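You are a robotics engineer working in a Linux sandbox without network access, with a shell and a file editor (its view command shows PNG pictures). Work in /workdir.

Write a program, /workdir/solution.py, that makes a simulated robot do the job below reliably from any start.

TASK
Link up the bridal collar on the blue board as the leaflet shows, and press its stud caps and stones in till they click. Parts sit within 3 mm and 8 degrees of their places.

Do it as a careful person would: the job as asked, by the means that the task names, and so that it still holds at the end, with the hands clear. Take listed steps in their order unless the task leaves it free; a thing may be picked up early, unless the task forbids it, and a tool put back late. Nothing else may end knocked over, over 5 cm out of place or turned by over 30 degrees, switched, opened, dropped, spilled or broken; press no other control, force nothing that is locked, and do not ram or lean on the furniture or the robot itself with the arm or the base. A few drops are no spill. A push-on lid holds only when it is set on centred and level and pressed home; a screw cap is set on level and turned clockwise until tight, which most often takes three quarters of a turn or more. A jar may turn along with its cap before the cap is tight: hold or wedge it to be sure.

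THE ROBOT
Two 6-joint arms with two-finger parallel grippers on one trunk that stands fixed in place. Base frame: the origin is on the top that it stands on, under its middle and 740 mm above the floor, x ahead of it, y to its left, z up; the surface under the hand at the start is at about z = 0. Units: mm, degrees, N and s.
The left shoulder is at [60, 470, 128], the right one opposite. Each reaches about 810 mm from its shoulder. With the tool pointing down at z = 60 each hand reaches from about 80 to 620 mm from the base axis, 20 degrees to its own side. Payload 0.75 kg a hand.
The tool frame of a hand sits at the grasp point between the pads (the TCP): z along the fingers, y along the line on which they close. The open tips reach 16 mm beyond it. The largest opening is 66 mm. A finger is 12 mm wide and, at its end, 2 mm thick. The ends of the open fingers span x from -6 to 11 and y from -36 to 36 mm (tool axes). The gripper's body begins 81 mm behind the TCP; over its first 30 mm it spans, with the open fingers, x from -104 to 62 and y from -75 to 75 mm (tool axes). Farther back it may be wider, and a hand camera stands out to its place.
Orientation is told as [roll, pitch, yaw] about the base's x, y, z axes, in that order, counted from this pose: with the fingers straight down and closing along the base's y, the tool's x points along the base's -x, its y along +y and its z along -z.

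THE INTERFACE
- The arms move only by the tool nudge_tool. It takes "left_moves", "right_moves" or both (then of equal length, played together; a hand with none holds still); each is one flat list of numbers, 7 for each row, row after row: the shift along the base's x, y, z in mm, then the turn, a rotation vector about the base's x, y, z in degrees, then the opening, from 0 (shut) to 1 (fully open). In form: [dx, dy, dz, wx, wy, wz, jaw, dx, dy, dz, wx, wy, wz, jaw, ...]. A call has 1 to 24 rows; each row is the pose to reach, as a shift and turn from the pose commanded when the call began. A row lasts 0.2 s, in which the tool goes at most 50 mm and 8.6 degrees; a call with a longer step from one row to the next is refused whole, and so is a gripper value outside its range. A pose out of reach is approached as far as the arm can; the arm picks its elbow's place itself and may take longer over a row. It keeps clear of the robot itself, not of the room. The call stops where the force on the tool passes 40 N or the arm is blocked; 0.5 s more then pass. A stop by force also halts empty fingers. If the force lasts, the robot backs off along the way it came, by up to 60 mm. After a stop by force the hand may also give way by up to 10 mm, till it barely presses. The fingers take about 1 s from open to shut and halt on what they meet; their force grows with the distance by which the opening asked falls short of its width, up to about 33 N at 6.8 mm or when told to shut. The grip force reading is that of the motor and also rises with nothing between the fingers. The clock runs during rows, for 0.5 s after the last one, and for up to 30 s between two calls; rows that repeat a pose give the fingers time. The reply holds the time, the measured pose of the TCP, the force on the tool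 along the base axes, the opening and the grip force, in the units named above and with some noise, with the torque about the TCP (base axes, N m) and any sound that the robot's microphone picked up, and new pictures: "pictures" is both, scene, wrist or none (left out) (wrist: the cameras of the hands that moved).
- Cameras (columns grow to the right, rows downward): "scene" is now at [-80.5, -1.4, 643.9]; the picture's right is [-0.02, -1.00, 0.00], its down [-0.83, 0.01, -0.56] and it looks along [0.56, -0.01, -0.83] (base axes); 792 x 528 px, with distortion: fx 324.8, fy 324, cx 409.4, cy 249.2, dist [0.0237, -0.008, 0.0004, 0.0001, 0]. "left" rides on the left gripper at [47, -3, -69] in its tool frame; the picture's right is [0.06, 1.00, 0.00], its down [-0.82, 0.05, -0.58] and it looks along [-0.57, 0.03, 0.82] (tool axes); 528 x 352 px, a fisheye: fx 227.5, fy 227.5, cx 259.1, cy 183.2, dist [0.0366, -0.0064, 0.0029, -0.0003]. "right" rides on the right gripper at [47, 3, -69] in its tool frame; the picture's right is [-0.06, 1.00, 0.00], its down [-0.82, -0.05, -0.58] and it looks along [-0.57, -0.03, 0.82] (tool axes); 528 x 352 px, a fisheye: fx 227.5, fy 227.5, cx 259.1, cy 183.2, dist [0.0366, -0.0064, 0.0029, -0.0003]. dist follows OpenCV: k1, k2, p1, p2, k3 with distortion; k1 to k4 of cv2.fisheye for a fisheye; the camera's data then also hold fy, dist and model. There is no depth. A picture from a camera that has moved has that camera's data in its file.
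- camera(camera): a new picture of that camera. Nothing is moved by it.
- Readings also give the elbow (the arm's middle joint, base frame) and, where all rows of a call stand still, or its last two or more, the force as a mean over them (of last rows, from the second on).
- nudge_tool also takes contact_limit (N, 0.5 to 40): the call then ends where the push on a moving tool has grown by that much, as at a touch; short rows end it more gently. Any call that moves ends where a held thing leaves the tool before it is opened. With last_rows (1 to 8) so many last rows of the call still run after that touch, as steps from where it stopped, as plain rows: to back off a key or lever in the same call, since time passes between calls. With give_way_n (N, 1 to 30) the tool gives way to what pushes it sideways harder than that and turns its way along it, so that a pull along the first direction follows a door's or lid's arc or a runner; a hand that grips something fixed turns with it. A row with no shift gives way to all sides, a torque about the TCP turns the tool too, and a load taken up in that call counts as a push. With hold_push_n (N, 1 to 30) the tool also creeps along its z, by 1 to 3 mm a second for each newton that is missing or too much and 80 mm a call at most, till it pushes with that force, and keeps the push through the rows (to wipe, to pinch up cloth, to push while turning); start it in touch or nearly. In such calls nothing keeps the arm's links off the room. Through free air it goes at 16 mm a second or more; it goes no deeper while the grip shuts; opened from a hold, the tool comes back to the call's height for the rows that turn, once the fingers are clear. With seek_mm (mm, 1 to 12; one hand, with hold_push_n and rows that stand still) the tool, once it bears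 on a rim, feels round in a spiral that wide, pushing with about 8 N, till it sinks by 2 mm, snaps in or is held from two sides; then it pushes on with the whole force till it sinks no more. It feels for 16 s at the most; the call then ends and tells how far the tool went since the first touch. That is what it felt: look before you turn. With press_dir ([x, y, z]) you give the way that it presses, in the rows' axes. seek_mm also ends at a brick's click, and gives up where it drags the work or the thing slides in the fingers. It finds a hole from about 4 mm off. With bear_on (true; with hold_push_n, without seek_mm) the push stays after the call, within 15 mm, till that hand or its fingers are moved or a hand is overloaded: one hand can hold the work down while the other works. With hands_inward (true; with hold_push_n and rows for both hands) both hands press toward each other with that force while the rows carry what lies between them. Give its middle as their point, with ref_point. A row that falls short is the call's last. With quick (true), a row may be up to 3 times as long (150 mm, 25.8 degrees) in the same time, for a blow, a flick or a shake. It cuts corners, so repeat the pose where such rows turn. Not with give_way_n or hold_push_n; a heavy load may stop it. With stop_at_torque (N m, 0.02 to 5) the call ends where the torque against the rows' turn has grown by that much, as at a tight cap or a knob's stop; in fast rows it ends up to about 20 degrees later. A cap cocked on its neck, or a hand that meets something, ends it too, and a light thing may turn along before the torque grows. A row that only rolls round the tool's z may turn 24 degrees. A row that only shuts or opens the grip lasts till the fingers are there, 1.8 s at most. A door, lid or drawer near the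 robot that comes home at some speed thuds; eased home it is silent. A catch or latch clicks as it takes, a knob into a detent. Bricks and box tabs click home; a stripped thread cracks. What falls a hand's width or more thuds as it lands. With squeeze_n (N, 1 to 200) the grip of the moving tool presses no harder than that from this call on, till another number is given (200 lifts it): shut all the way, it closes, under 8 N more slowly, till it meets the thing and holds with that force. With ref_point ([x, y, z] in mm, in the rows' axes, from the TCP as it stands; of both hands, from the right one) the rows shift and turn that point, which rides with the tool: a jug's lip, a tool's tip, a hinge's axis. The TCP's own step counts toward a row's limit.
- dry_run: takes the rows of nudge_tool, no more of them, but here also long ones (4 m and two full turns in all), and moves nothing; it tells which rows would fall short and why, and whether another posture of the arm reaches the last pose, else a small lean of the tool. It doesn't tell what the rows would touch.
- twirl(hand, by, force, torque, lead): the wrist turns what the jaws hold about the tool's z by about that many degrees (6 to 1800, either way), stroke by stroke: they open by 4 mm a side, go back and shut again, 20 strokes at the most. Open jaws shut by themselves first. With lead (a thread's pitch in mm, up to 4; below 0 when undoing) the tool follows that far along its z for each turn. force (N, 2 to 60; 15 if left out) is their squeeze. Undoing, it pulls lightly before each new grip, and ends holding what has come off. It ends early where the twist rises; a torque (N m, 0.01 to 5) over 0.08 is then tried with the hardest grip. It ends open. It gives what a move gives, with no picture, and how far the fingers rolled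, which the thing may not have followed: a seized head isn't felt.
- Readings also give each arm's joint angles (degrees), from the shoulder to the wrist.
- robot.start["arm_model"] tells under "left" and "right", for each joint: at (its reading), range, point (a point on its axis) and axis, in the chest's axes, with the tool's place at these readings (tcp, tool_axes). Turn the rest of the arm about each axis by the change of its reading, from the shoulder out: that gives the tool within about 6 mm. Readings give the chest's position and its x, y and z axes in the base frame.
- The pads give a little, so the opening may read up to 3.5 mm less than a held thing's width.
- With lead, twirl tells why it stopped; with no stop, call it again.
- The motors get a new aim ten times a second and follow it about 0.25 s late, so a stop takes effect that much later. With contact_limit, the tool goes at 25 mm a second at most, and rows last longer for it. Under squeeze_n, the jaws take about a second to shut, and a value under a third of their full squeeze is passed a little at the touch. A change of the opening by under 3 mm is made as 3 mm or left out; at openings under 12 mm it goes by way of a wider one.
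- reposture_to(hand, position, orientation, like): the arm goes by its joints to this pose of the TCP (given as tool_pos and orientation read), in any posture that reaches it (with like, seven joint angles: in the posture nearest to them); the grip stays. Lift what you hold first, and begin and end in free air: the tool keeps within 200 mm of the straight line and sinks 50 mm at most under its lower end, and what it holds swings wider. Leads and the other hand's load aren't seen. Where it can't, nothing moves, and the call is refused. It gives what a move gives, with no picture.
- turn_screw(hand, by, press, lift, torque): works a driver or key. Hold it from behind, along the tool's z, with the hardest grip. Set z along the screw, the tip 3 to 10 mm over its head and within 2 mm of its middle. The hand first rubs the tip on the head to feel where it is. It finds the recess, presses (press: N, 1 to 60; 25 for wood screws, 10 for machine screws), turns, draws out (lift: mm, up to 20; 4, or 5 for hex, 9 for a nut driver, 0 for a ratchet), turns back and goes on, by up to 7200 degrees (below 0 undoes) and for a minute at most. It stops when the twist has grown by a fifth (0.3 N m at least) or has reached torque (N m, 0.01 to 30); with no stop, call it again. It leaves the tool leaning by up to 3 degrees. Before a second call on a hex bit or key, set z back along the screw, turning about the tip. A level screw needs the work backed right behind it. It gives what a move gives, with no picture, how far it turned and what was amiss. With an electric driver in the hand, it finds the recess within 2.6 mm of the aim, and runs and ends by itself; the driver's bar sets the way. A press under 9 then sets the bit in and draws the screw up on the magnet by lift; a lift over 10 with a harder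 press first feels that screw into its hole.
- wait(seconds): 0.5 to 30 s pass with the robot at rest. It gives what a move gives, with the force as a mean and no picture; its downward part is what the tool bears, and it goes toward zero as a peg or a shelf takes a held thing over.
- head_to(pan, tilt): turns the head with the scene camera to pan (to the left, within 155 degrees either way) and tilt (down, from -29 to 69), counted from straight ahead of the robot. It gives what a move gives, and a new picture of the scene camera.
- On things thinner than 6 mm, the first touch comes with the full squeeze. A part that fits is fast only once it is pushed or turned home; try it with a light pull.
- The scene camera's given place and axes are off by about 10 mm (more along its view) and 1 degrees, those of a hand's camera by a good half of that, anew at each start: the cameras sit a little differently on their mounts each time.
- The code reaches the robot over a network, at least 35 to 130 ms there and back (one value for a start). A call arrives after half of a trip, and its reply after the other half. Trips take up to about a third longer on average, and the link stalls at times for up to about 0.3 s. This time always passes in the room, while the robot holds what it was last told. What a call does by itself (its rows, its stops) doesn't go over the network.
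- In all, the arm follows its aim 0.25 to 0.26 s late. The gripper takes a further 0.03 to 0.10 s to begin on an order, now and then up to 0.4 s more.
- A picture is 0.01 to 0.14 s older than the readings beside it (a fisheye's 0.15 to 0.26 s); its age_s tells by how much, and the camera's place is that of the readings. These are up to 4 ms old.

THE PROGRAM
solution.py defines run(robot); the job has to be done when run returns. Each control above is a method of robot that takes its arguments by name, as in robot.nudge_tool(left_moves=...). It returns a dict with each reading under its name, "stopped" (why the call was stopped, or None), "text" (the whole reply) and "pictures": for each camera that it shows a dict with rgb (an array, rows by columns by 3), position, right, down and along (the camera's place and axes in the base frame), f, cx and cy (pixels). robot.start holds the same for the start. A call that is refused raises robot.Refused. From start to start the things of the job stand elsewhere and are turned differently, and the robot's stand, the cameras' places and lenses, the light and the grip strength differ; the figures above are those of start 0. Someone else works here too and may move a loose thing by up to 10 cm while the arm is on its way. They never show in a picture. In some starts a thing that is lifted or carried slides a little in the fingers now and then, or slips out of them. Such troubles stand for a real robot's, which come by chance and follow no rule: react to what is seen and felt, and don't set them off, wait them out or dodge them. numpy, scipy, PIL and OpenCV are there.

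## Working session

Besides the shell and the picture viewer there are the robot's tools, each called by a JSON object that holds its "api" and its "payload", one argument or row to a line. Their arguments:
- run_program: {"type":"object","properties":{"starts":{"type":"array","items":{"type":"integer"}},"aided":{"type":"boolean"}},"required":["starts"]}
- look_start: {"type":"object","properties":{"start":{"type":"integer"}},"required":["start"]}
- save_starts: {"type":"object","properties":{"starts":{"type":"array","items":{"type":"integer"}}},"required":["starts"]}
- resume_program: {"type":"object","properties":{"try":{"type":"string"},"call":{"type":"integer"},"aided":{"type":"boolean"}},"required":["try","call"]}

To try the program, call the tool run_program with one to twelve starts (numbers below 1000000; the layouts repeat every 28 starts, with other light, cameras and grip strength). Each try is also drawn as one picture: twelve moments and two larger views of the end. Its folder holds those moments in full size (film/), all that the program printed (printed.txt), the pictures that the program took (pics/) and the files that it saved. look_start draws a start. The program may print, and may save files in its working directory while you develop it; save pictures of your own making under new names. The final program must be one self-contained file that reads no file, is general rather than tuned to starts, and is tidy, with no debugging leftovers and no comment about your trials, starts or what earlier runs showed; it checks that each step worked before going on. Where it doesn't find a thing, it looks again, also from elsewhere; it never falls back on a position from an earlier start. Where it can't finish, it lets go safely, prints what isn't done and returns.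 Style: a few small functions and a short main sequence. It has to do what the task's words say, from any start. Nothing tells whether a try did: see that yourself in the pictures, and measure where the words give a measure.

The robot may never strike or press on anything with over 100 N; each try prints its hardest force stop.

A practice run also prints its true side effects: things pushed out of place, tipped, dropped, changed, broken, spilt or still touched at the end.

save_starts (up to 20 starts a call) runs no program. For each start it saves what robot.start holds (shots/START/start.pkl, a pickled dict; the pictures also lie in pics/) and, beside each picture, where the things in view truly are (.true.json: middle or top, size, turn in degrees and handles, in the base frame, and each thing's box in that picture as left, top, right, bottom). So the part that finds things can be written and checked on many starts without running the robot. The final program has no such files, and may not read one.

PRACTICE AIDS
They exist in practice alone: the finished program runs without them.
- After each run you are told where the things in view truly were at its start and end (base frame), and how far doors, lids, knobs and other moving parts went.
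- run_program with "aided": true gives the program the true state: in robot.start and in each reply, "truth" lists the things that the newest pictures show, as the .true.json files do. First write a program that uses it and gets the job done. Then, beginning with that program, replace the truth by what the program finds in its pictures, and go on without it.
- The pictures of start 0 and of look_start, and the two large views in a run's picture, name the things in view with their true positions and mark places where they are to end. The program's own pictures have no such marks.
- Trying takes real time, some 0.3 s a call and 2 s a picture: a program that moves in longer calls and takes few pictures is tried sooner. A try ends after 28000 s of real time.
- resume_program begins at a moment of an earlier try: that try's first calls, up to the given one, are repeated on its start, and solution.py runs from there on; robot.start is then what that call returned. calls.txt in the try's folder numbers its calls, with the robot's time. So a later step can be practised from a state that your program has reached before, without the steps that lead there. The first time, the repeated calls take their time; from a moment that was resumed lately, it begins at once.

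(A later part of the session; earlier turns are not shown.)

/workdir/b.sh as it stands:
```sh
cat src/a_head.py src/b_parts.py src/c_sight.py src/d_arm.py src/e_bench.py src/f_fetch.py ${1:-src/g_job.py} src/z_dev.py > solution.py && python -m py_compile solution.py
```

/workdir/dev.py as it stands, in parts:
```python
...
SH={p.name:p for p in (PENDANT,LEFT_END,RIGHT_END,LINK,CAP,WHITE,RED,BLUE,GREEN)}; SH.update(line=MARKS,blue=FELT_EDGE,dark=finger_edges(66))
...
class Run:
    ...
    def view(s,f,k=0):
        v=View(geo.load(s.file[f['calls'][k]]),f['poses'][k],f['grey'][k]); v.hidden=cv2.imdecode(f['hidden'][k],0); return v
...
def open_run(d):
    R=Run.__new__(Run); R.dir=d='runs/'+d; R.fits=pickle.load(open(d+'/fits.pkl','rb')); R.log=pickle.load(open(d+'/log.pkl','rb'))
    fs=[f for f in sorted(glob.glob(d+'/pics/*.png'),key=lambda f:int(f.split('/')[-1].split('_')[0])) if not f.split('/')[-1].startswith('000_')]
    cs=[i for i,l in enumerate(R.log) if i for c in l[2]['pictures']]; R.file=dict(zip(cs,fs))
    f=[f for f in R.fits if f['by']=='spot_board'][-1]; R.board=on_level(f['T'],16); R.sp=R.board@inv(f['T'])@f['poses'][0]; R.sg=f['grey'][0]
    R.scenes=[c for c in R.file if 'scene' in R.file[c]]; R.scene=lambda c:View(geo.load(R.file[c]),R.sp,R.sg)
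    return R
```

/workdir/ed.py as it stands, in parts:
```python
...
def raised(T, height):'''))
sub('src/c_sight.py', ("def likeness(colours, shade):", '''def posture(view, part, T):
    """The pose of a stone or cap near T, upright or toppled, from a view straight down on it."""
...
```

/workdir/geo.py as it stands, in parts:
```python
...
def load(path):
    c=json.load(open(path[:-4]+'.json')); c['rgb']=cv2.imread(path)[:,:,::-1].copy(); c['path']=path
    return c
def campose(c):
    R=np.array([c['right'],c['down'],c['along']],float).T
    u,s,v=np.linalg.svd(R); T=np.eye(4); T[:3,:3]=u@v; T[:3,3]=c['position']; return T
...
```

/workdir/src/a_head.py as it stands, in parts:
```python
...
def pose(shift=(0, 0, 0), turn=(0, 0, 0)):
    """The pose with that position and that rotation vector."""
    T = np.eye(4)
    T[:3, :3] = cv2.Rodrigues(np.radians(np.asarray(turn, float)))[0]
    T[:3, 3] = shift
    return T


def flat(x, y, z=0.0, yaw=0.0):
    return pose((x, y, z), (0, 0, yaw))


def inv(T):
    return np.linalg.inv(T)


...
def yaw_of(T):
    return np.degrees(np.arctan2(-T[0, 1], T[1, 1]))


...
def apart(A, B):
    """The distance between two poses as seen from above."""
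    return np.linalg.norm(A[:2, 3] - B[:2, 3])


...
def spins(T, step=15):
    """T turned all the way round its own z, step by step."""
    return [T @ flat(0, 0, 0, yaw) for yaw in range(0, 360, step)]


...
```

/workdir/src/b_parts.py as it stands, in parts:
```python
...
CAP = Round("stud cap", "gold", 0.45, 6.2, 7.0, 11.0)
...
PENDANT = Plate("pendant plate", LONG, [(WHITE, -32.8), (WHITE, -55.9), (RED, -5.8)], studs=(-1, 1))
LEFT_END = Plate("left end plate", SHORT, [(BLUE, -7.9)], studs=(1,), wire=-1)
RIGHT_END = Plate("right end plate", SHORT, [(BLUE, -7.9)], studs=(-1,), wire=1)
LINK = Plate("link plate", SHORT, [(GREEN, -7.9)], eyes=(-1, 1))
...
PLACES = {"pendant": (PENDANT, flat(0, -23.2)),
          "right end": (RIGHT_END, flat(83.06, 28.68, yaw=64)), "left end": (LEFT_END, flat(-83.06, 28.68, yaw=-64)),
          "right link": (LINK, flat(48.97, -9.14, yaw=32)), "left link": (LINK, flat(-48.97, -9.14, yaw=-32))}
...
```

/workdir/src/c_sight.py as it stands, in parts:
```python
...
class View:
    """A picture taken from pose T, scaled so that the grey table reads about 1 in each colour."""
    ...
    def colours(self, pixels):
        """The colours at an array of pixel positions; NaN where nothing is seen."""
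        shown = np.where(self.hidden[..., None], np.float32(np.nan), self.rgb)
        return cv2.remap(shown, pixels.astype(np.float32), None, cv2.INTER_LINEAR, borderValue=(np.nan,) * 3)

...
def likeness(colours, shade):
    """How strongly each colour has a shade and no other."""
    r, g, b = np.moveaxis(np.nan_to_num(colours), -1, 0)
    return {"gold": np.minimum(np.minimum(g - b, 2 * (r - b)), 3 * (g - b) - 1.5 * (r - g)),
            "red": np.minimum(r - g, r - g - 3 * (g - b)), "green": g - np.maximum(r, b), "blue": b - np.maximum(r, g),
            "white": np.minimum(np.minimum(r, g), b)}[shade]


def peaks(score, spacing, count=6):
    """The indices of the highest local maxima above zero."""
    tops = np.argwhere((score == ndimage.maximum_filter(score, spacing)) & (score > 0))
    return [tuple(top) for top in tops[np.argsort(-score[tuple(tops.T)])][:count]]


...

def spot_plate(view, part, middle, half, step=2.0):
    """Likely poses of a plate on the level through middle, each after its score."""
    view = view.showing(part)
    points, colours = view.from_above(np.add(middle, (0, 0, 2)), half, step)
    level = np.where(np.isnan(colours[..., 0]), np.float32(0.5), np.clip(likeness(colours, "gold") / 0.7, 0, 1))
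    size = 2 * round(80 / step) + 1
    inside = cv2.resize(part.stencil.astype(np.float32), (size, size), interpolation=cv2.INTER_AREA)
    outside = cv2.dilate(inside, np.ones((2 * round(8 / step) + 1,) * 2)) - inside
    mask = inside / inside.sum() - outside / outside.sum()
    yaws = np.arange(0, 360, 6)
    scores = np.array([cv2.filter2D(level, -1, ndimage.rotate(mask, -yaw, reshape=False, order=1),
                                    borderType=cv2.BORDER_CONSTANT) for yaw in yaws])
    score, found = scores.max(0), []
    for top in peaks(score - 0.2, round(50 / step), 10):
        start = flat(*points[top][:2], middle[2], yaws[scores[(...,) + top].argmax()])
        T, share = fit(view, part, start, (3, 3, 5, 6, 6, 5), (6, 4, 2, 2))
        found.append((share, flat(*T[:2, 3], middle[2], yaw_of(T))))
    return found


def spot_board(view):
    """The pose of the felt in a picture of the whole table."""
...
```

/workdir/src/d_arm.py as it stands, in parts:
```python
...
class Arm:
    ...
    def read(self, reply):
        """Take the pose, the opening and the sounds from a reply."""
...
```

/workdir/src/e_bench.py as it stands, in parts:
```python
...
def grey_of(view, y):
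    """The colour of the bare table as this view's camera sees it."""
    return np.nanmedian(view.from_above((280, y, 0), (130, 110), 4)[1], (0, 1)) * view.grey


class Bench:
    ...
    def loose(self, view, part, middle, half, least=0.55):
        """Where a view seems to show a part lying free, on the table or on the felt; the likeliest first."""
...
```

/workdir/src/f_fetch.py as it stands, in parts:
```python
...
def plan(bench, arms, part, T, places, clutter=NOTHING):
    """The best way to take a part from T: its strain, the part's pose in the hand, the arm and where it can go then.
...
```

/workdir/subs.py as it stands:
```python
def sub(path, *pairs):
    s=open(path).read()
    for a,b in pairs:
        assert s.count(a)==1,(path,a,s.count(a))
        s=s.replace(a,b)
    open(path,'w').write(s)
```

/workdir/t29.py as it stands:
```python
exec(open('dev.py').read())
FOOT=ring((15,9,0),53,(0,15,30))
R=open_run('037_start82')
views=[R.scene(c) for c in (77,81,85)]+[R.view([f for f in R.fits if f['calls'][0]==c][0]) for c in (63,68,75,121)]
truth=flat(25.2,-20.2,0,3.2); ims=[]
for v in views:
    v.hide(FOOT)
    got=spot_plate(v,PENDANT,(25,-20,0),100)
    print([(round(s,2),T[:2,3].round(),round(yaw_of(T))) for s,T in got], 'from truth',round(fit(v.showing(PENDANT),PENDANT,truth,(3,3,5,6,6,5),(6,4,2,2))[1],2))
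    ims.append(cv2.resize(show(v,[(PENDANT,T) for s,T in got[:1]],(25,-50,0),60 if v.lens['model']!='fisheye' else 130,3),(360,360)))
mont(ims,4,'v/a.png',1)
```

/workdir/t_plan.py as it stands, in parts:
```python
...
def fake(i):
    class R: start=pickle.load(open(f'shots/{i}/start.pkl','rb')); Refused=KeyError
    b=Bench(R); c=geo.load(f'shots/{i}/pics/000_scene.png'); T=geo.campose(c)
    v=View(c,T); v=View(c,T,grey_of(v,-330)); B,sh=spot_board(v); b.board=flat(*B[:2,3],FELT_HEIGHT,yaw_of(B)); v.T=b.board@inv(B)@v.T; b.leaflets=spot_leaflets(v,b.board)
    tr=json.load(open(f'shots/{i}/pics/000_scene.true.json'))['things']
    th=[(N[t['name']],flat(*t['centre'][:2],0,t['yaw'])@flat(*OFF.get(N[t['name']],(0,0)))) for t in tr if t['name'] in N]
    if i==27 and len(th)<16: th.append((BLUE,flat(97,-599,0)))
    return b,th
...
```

View /workdir/v/a.png

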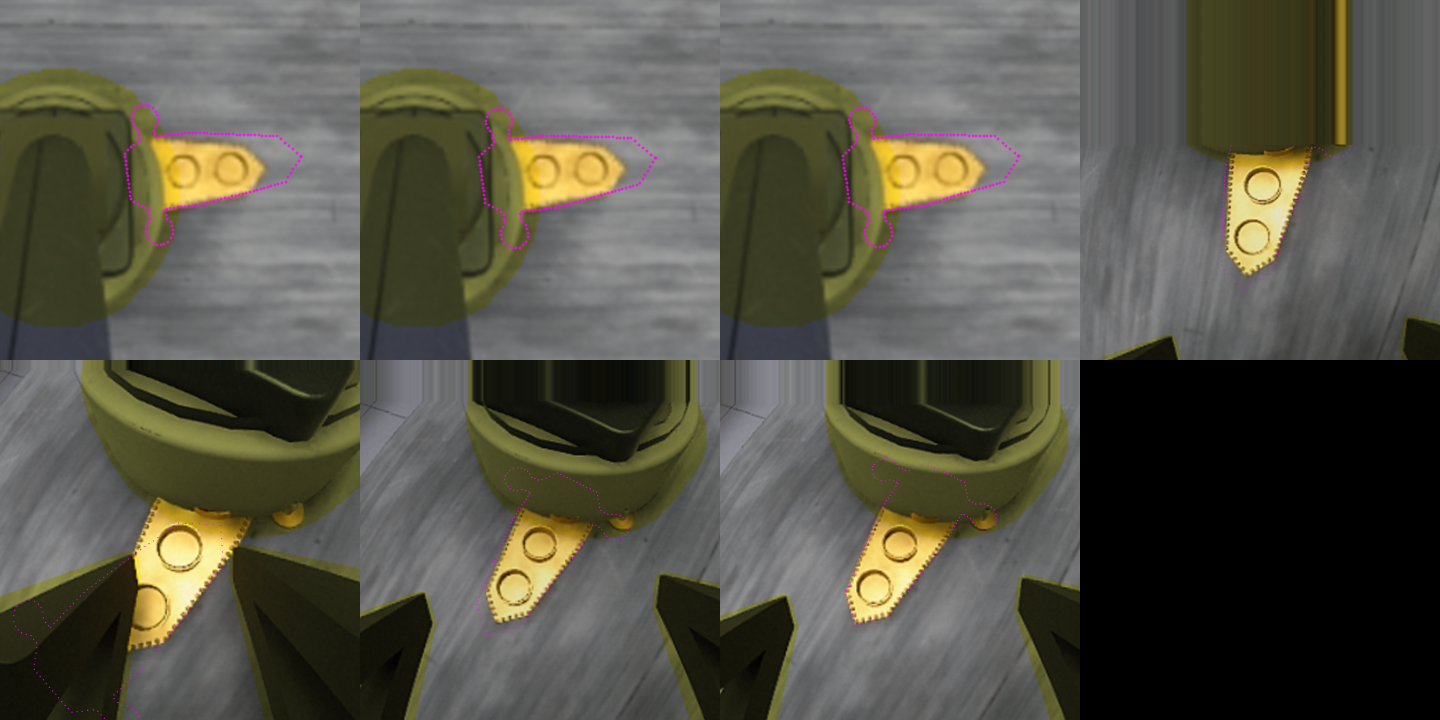

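```bash
cd /workdir; python - <<'E'
from subs import sub
sub('src/c_sight.py',
('''    level = np.where(np.isnan(colours[..., 0]), np.float32(0.5), np.clip(likeness(colours, "gold") / 0.7, 0, 1))
''','''    layers = np.dstack([np.clip(likeness(colours, "gold") / 0.7, 0, 1), np.isfinite(colours[..., 0])])
'''),
('''    mask = inside / inside.sum() - outside / outside.sum()
    yaws = np.arange(0, 360, 6)
    scores = np.array([cv2.filter2D(level, -1, ndimage.rotate(mask, -yaw, reshape=False, order=1),
                                    borderType=cv2.BORDER_CONSTANT) for yaw in yaws])
''','''    yaws = np.arange(0, 360, 6)
    scores = np.array([mean_seen(layers, inside, yaw) - mean_seen(layers, outside, yaw) for yaw in yaws])
'''),
('''def spot_plate(view''','''def mean_seen(layers, mask, yaw):
    """The mean of a level (first layer) over what is seen (second layer) of a turned mask, wherever that is laid."""
    mask = ndimage.rotate(mask / mask.sum(), -yaw, reshape=False, order=1)
    total, seen = cv2.split(cv2.filter2D(layers, -1, mask, borderType=cv2.BORDER_CONSTANT))
    return (total + 0.1) / (seen + 0.2)


def spot_plate(view'''),
('peaks(score - 0.2, round','peaks(score - 0.17, round'))
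E
python t29.py
cat > t30.py <<'E'
# old against new plate search on stored pictures
exec(open('dev.py').read())
new=spot_plate; G={}
for f in 'a_head b_parts c_sight'.split(): exec(open(f'old/src_036/{f}.py').read(),G)
old=G['spot_plate']
tt=[0,0]; n=0
for d in sys.argv[1:]:
  for d in sorted(glob.glob(f'runs/{d}*')):
    R=open_run(d[5:]); done=set()
    for f in R.fits:
        if f['by']!='spot_plate' or f['share']<.6: continue
        key=(f['calls'][0],f['shape'])
        if key in done: continue
        done.add(key)
        F=max((g for g in R.fits if g['by']=='spot_plate' and (g['calls'][0],g['shape'])==key),key=lambda g:g['share'])
        v=R.view(F); part=SH[f['shape']]; z=F['start'][2,3]; mid=(*(F['T'][:2,3]+(11,-7)),z); out=[]
        for k,fn in enumerate((old,new)):
            t=time.process_time(); got=fn(v,part,mid,100); tt[k]+=time.process_time()-t
            out.append(max(got,key=lambda g:g[0]) if got else (0,np.eye(4)))
        n+=1
        if abs(out[0][0]-out[1][0])>.1 or apart(out[0][1],out[1][1])>3: print(d,key,v.lens['model'],round(F['share'],2),[(round(s,2),T[:2,3].round(),round(yaw_of(T))) for s,T in out])
print(n,tt)
E
(python t30.py 036_start8 031 > v/o1.txt &  python t30.py 035 032 > v/o2.txt; wait); cat v/o1.txt v/o2.txt | sed 's/np.float64//g;s/array//g'; ls runs | tr '\n' ' ' | tail -c 1500
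```

```text
[(np.float64(1.0), array([ 26., -19.]), 3), (np.float64(0.25), array([ 25., -76.]), 178), (np.float64(0.0), array([-9., 46.]), 36), (np.float64(0.0), array([19., 56.]), 0)] from truth 1.0
[(np.float64(1.0), array([ 26., -19.]), 3), (np.float64(0.25), array([ 25., -77.]), 177), (np.float64(0.0), array([-9., 46.]), 36), (np.float64(0.0), array([19., 56.]), 0)] from truth 1.0
[(np.float64(1.0), array([ 26., -19.]), 3), (np.float64(0.25), array([ 25., -77.]), 177), (np.float64(0.0), array([-9., 46.]), 36), (np.float64(0.0), array([19., 56.]), 0)] from truth 1.0
[(np.float64(1.0), array([ 26., -20.]), 3), (np.float64(0.24), array([ 23., -79.]), 172), (np.float64(0.0), array([117.,  28.]), -54), (np.float64(0.0), array([-75., -16.]), 78), (np.float64(0.0), array([87., 24.]), -42), (np.float64(0.0), array([ 125., -102.]), 72)] from truth 0.98
[(np.float64(0.92), array([ 26., -21.]), 3), (np.float64(0.41), array([ 19., -99.]), 167), (np.float64(0.05), array([ 84., -54.]), -90), (np.float64(0.0), array([-51.,  18.]), 42), (np.float64(0.0), array([65., 40.]), -90), (np.float64(0.0), array([47., 80.]), 18), (np.float64(0.0), array([ 7., 52.]), 90)] from truth 0.92
[(np.float64(0.98), array([ 25., -20.]), 3), (np.float64(0.26), array([ 23., -78.]), 174), (np.float64(0.0), array([109., -52.]), 138), (np.float64(0.0), array([-49.,  24.]), 36), (np.float64(0.0), array([59., 40.]), -90), (np.float64(0.0), array([43., 80.]), 18), (np.float64(0.0), array([ 1., 50.]), 90)] from truth 0.98
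[(np.float64(0.98), array([ 26., -20.]), 3), (np.float64(0.24), array([ 23., -79.]), 173), (np.float64(0.0), array([111., -54.]), 144), (np.float64(0.0), array([-45.,  20.]), 36), (np.float64(0.0), array([59., 40.]), -90), (np.float64(0.0), array([41., 80.]), 18), (np.float64(0.0), array([ 1., 48.]), 90)] from truth 0.98
runs/031_start16 (294, 'link plate') fisheye 0.92 [((0.91), ([ 328., -169.]), -26), ((0.9), ([ 290., -135.]), -59)]
runs/031_start16 (374, 'link plate') fisheye 0.68 [((0.67), ([578., 700.]), -64), ((0.51), ([631., 648.]), -65)]
runs/031_start7 (169, 'link plate') fisheye 0.97 [((0.97), ([205., 249.]), -114), ((0.98), ([312., 328.]), -20)]
302 [38.546278625, 84.00997399399984]
runs/035_start69 (137, 'link plate') fisheye 0.9 [((0.89), ([152., 279.]), -131), ((0.95), ([254., 317.]), 16)]
runs/035_start79 (66, 'pendant plate') fisheye 0.95 [((0.36), ([264., 128.]), 1), ((0.94), ([263., 134.]), 3)]
runs/032_start7 (204, 'link plate') fisheye 0.97 [((0.97), ([205., 249.]), -113), ((0.98), ([312., 328.]), -20)]
runs/032_start7 (333, 'link plate') fisheye 0.96 [((0.1), ([225.,  45.]), 19), ((0.94), ([276., -38.]), -124)]
runs/032_start7 (369, 'link plate') fisheye 0.98 [((0.13), ([226.,  43.]), 18), ((0.72), ([270., -35.]), -109)]
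264 [34.223261306000104, 73.74608994800003]
002_start1 004_start1 005_start1 006_start1 007_start1 008_start2 009_start2 010_start2 011_start2 012_start2 013_start1 014_start1 015_start23 016_start23 017_start1 018_start1 019_start1 019_start2 020_start3 021_start3 021_start4 022_start1 022_start13 022_start21 022_start23 022_start26 022_start27 022_start5 022_start6 023_start5 024_start21 024_start3 024_start6 025_start13 025_start2 025_start3 025_start6 026_start21 026_start27 026_start3 026_start6 027_start28 027_start35 027_start36 027_start37 027_start38 027_start39 027_start40 027_start42 027_start43 027_start44 027_start45 027_start46 028_start1 029_start26 029_start27 029_start35 029_start46 029_start5 030_start21 030_start27 030_start3 030_start6 031_start11 031_start16 031_start2 031_start21 031_start24 031_start7 032_start11 032_start16 032_start2 032_start21 032_start24 032_start7 033_start11 033_start46 033_start47 033_start48 033_start49 033_start50 033_start51 033_start52 033_start53 033_start54 033_start55 033_start56 034_start54 034_start57 034_start58 034_start59 034_start60 034_start61 034_start62 034_start63 034_start64 034_start65 034_start66 034_start68 035_start67 035_start69 035_start70 035_start71 035_start72 035_start73 035_start74 035_start75 035_start76 035_start77 035_start78 035_start79 036_start80 036_start81 036_start82 036_start83 036_start84 036_start85 036_start86 036_start87 036_start88 036_start89 036_start90 036_start95 037_start82 037_start87 038_start82 039_start82 
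```

```bash
cd /workdir; cat > t31.py <<'E'
exec(open('t_plan.py').read().split("if __name__")[0])
if sys.argv[1]=='scene':
  for i in range(28):
    b,th=fake(i); c=geo.load(f'shots/{i}/pics/000_scene.png'); T=geo.campose(c)
    v=View(c,T); v=View(c,T,grey_of(v,-330)); B,sh=spot_board(v); v.T=b.board@inv(B)@v.T; out=[]
    for p in (PENDANT,LEFT_END,RIGHT_END,LINK):
        got=b.loose(v,p,(290,0),(400,760)); d=[round(min(apart(S,T) for q,T in th if q is p)) for S in got[:2]]
        out.append(d)
    print(i,out)
else:
  b,th=fake(26)
  for part,places in ((CAP,spins(b.board@flat(26,-23,4.5))),(LINK,[b.board@PLACES['right link'][1]])):
    for r in (60,70,85,100,130):
        row=[]
        for a in range(-150,181,30):
            T=flat(r*np.cos(np.radians(a)),r*np.sin(np.radians(a)),0,20)@pose(-part.grip*(1,1,0))
            c,held,arm,g=plan(b,b.arms,part,T,places); row.append('%4d%s'%(min(c,999),arm.side[0]))
        print(part.name,r,*row,flush=True)
E
(python t31.py scene > v/o1.txt &  python t31.py grasp > v/o2.txt; wait); cat v/o1.txt v/o2.txt
```

```text
Still running in the background as job /tmp/bash_jobs.1000/b5916a61d7c6 (pid 9919).
```

```bash
cd /workdir; cat v/o1.txt v/o2.txt; cat /tmp/bash_jobs.1000/b5916a61d7c6/stderr
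```

```text
0 [[12, 163], [15, 378], [13, 278], [12, 12]]
1 [[1, 155], [2, 305], [1, 270], [1, 1]]
2 [[5, 259], [11, 268], [8, 145], [4, 7]]
3 [[5, 140], [5, 230], [5, 265], [6, 5]]
4 [[10, 95], [10, 256], [12, 139], [11, 13]]
5 [[13, 191], [18, 169], [14, 184], [14, 15]]
6 [[17, 205], [16, 154], [17, 185], [17, 17]]
7 [[4], [191, 168], [3, 141], [4, 3]]
8 [[10, 261], [14, 120], [13, 160], [10, 13]]
9 [[15, 212], [15, 257], [17, 74], [15, 16]]
10 [[20, 212], [19, 195], [18], [19, 21]]
11 [[27, 134], [29, 311], [28, 138], [28, 27]]
12 [[8, 168], [5], [7, 130], [6, 6]]
13 [[14, 131], [14, 175], [13, 127], [14, 15]]
14 [[14, 125], [19, 227], [16, 121], [15, 17]]
15 [[5, 292], [3, 226], [4, 115], [3, 4]]
16 [[5, 258], [7, 250], [4, 113], [1, 3]]
17 [[5, 166], [2, 327], [3, 368], [5, 4]]
18 [[21, 167], [28, 299], [24, 138], [22, 22]]
19 [[13, 136], [15, 313], [14, 139], [12, 15]]
20 [[9, 175], [15, 261], [12, 236], [6, 10]]
21 [[19, 233], [20, 580], [20, 393], [22, 21]]
22 [[9, 327], [8, 368], [9, 206], [12, 11]]
23 [[16, 146], [15, 329], [13, 364], [14, 15]]
24 [[16, 142], [18, 241], [18, 139], [16, 17]]
25 [[14, 183], [461, 214], [16, 323], [12, 17]]
26 [[15, 233], [14, 276], [14, 147], [14, 15]]
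27 [[11, 230], [15, 188], [13, 88], [13, 13]]
stud cap 60   24r   24r   40r   46r   46r   41r   24l   25l   41l   25l   24l   24r
stud cap 70   19r   19r   20r   22r   22r   22r   19r   20l   20l   20l   19l   19r
stud cap 85   15r   15r   16r   15r   15r   15r   15r   17l   17l   17l   17l   15r
stud cap 100    8r    8r    8r    8r    8r    8r    8r   14l   14l   14l   11r    8r
stud cap 130    0r    0r    0r    0r    0r    0r    0r    5r    9l    8r    2r    0r
link plate 60   24r   28r   42r   47r   46r   43r   25l   25l   43l   29l   25l   24r
link plate 70   21r   24r   28r   25r   25r   23r   21r   21l   28l   25l   22l   20r
link plate 85   15r   17r   23r   19r   19r   15r   15r   19l   21l   22l   20r   14r
link plate 100    8r   10r   14r   14r   10r    9r    9r   14r   17l   18l   11r    8r
link plate 130    0r    1r    0r    0r    2r    0r    0r    6r   10l   10r    4r    0r
```

```bash
cd /workdir; python - <<'E'
import cv2,json,numpy as np
ims=[]
for i in (7,25):
    im=cv2.imread(f'shots/{i}/pics/000_scene.png')
    for t in json.load(open(f'shots/{i}/pics/000_scene.true.json'))['things']:
        if t['name']=='left end plate':
            b=[v for k,v in t.items() if 'box' in k][0]; print(t); cv2.rectangle(im,(int(b[0]),int(b[1])),(int(b[2]),int(b[3])),(255,0,255))
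    ims.append(im[:330,100:600])
cv2.imwrite('v/a.png',cv2.resize(np.hstack(ims),None,fx=1.3,fy=1.3))
E
```

```text
{'name': 'left end plate', 'centre': [505.0, 304.0, 5.0], 'size': [99.0, 61.0, 12.0], 'yaw': 66.0, 'tilt': 0, 'foot_top_z': [-1.0, 11.0], 'box': [238, 174, 264, 195]}
{'name': 'left end plate', 'centre': [450.0, 348.0, 5.0], 'size': [99.0, 61.0, 12.0], 'yaw': -70.0, 'tilt': 0, 'foot_top_z': [-1.0, 11.0], 'box': [206, 165, 225, 184]}
```

View /workdir/v/a.png

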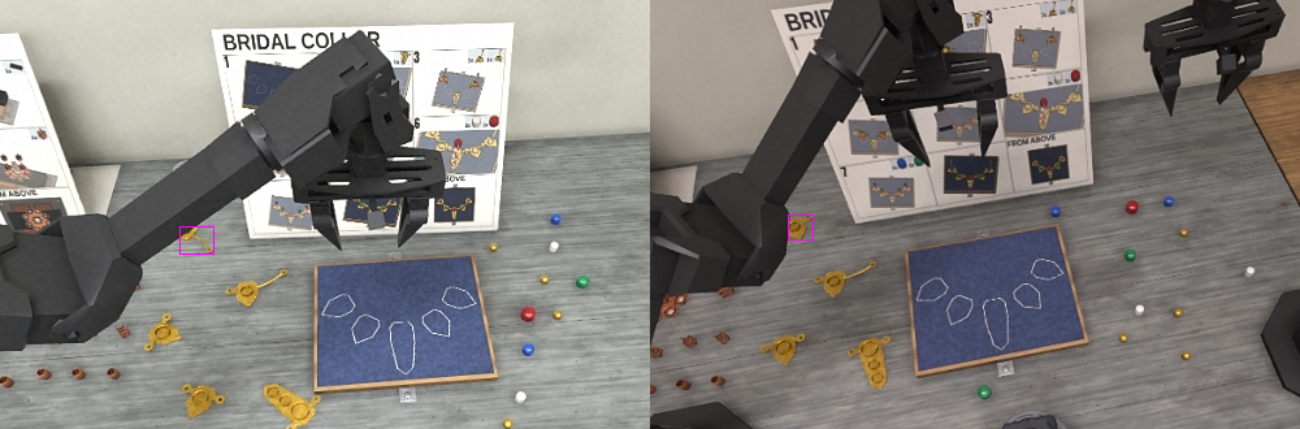

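```bash
cd /workdir; sh b.sh; cp -r src old/src_040; python mkfinal.py /tmp/final.py
```

```text
unused arg outline eye
1280 lines
```

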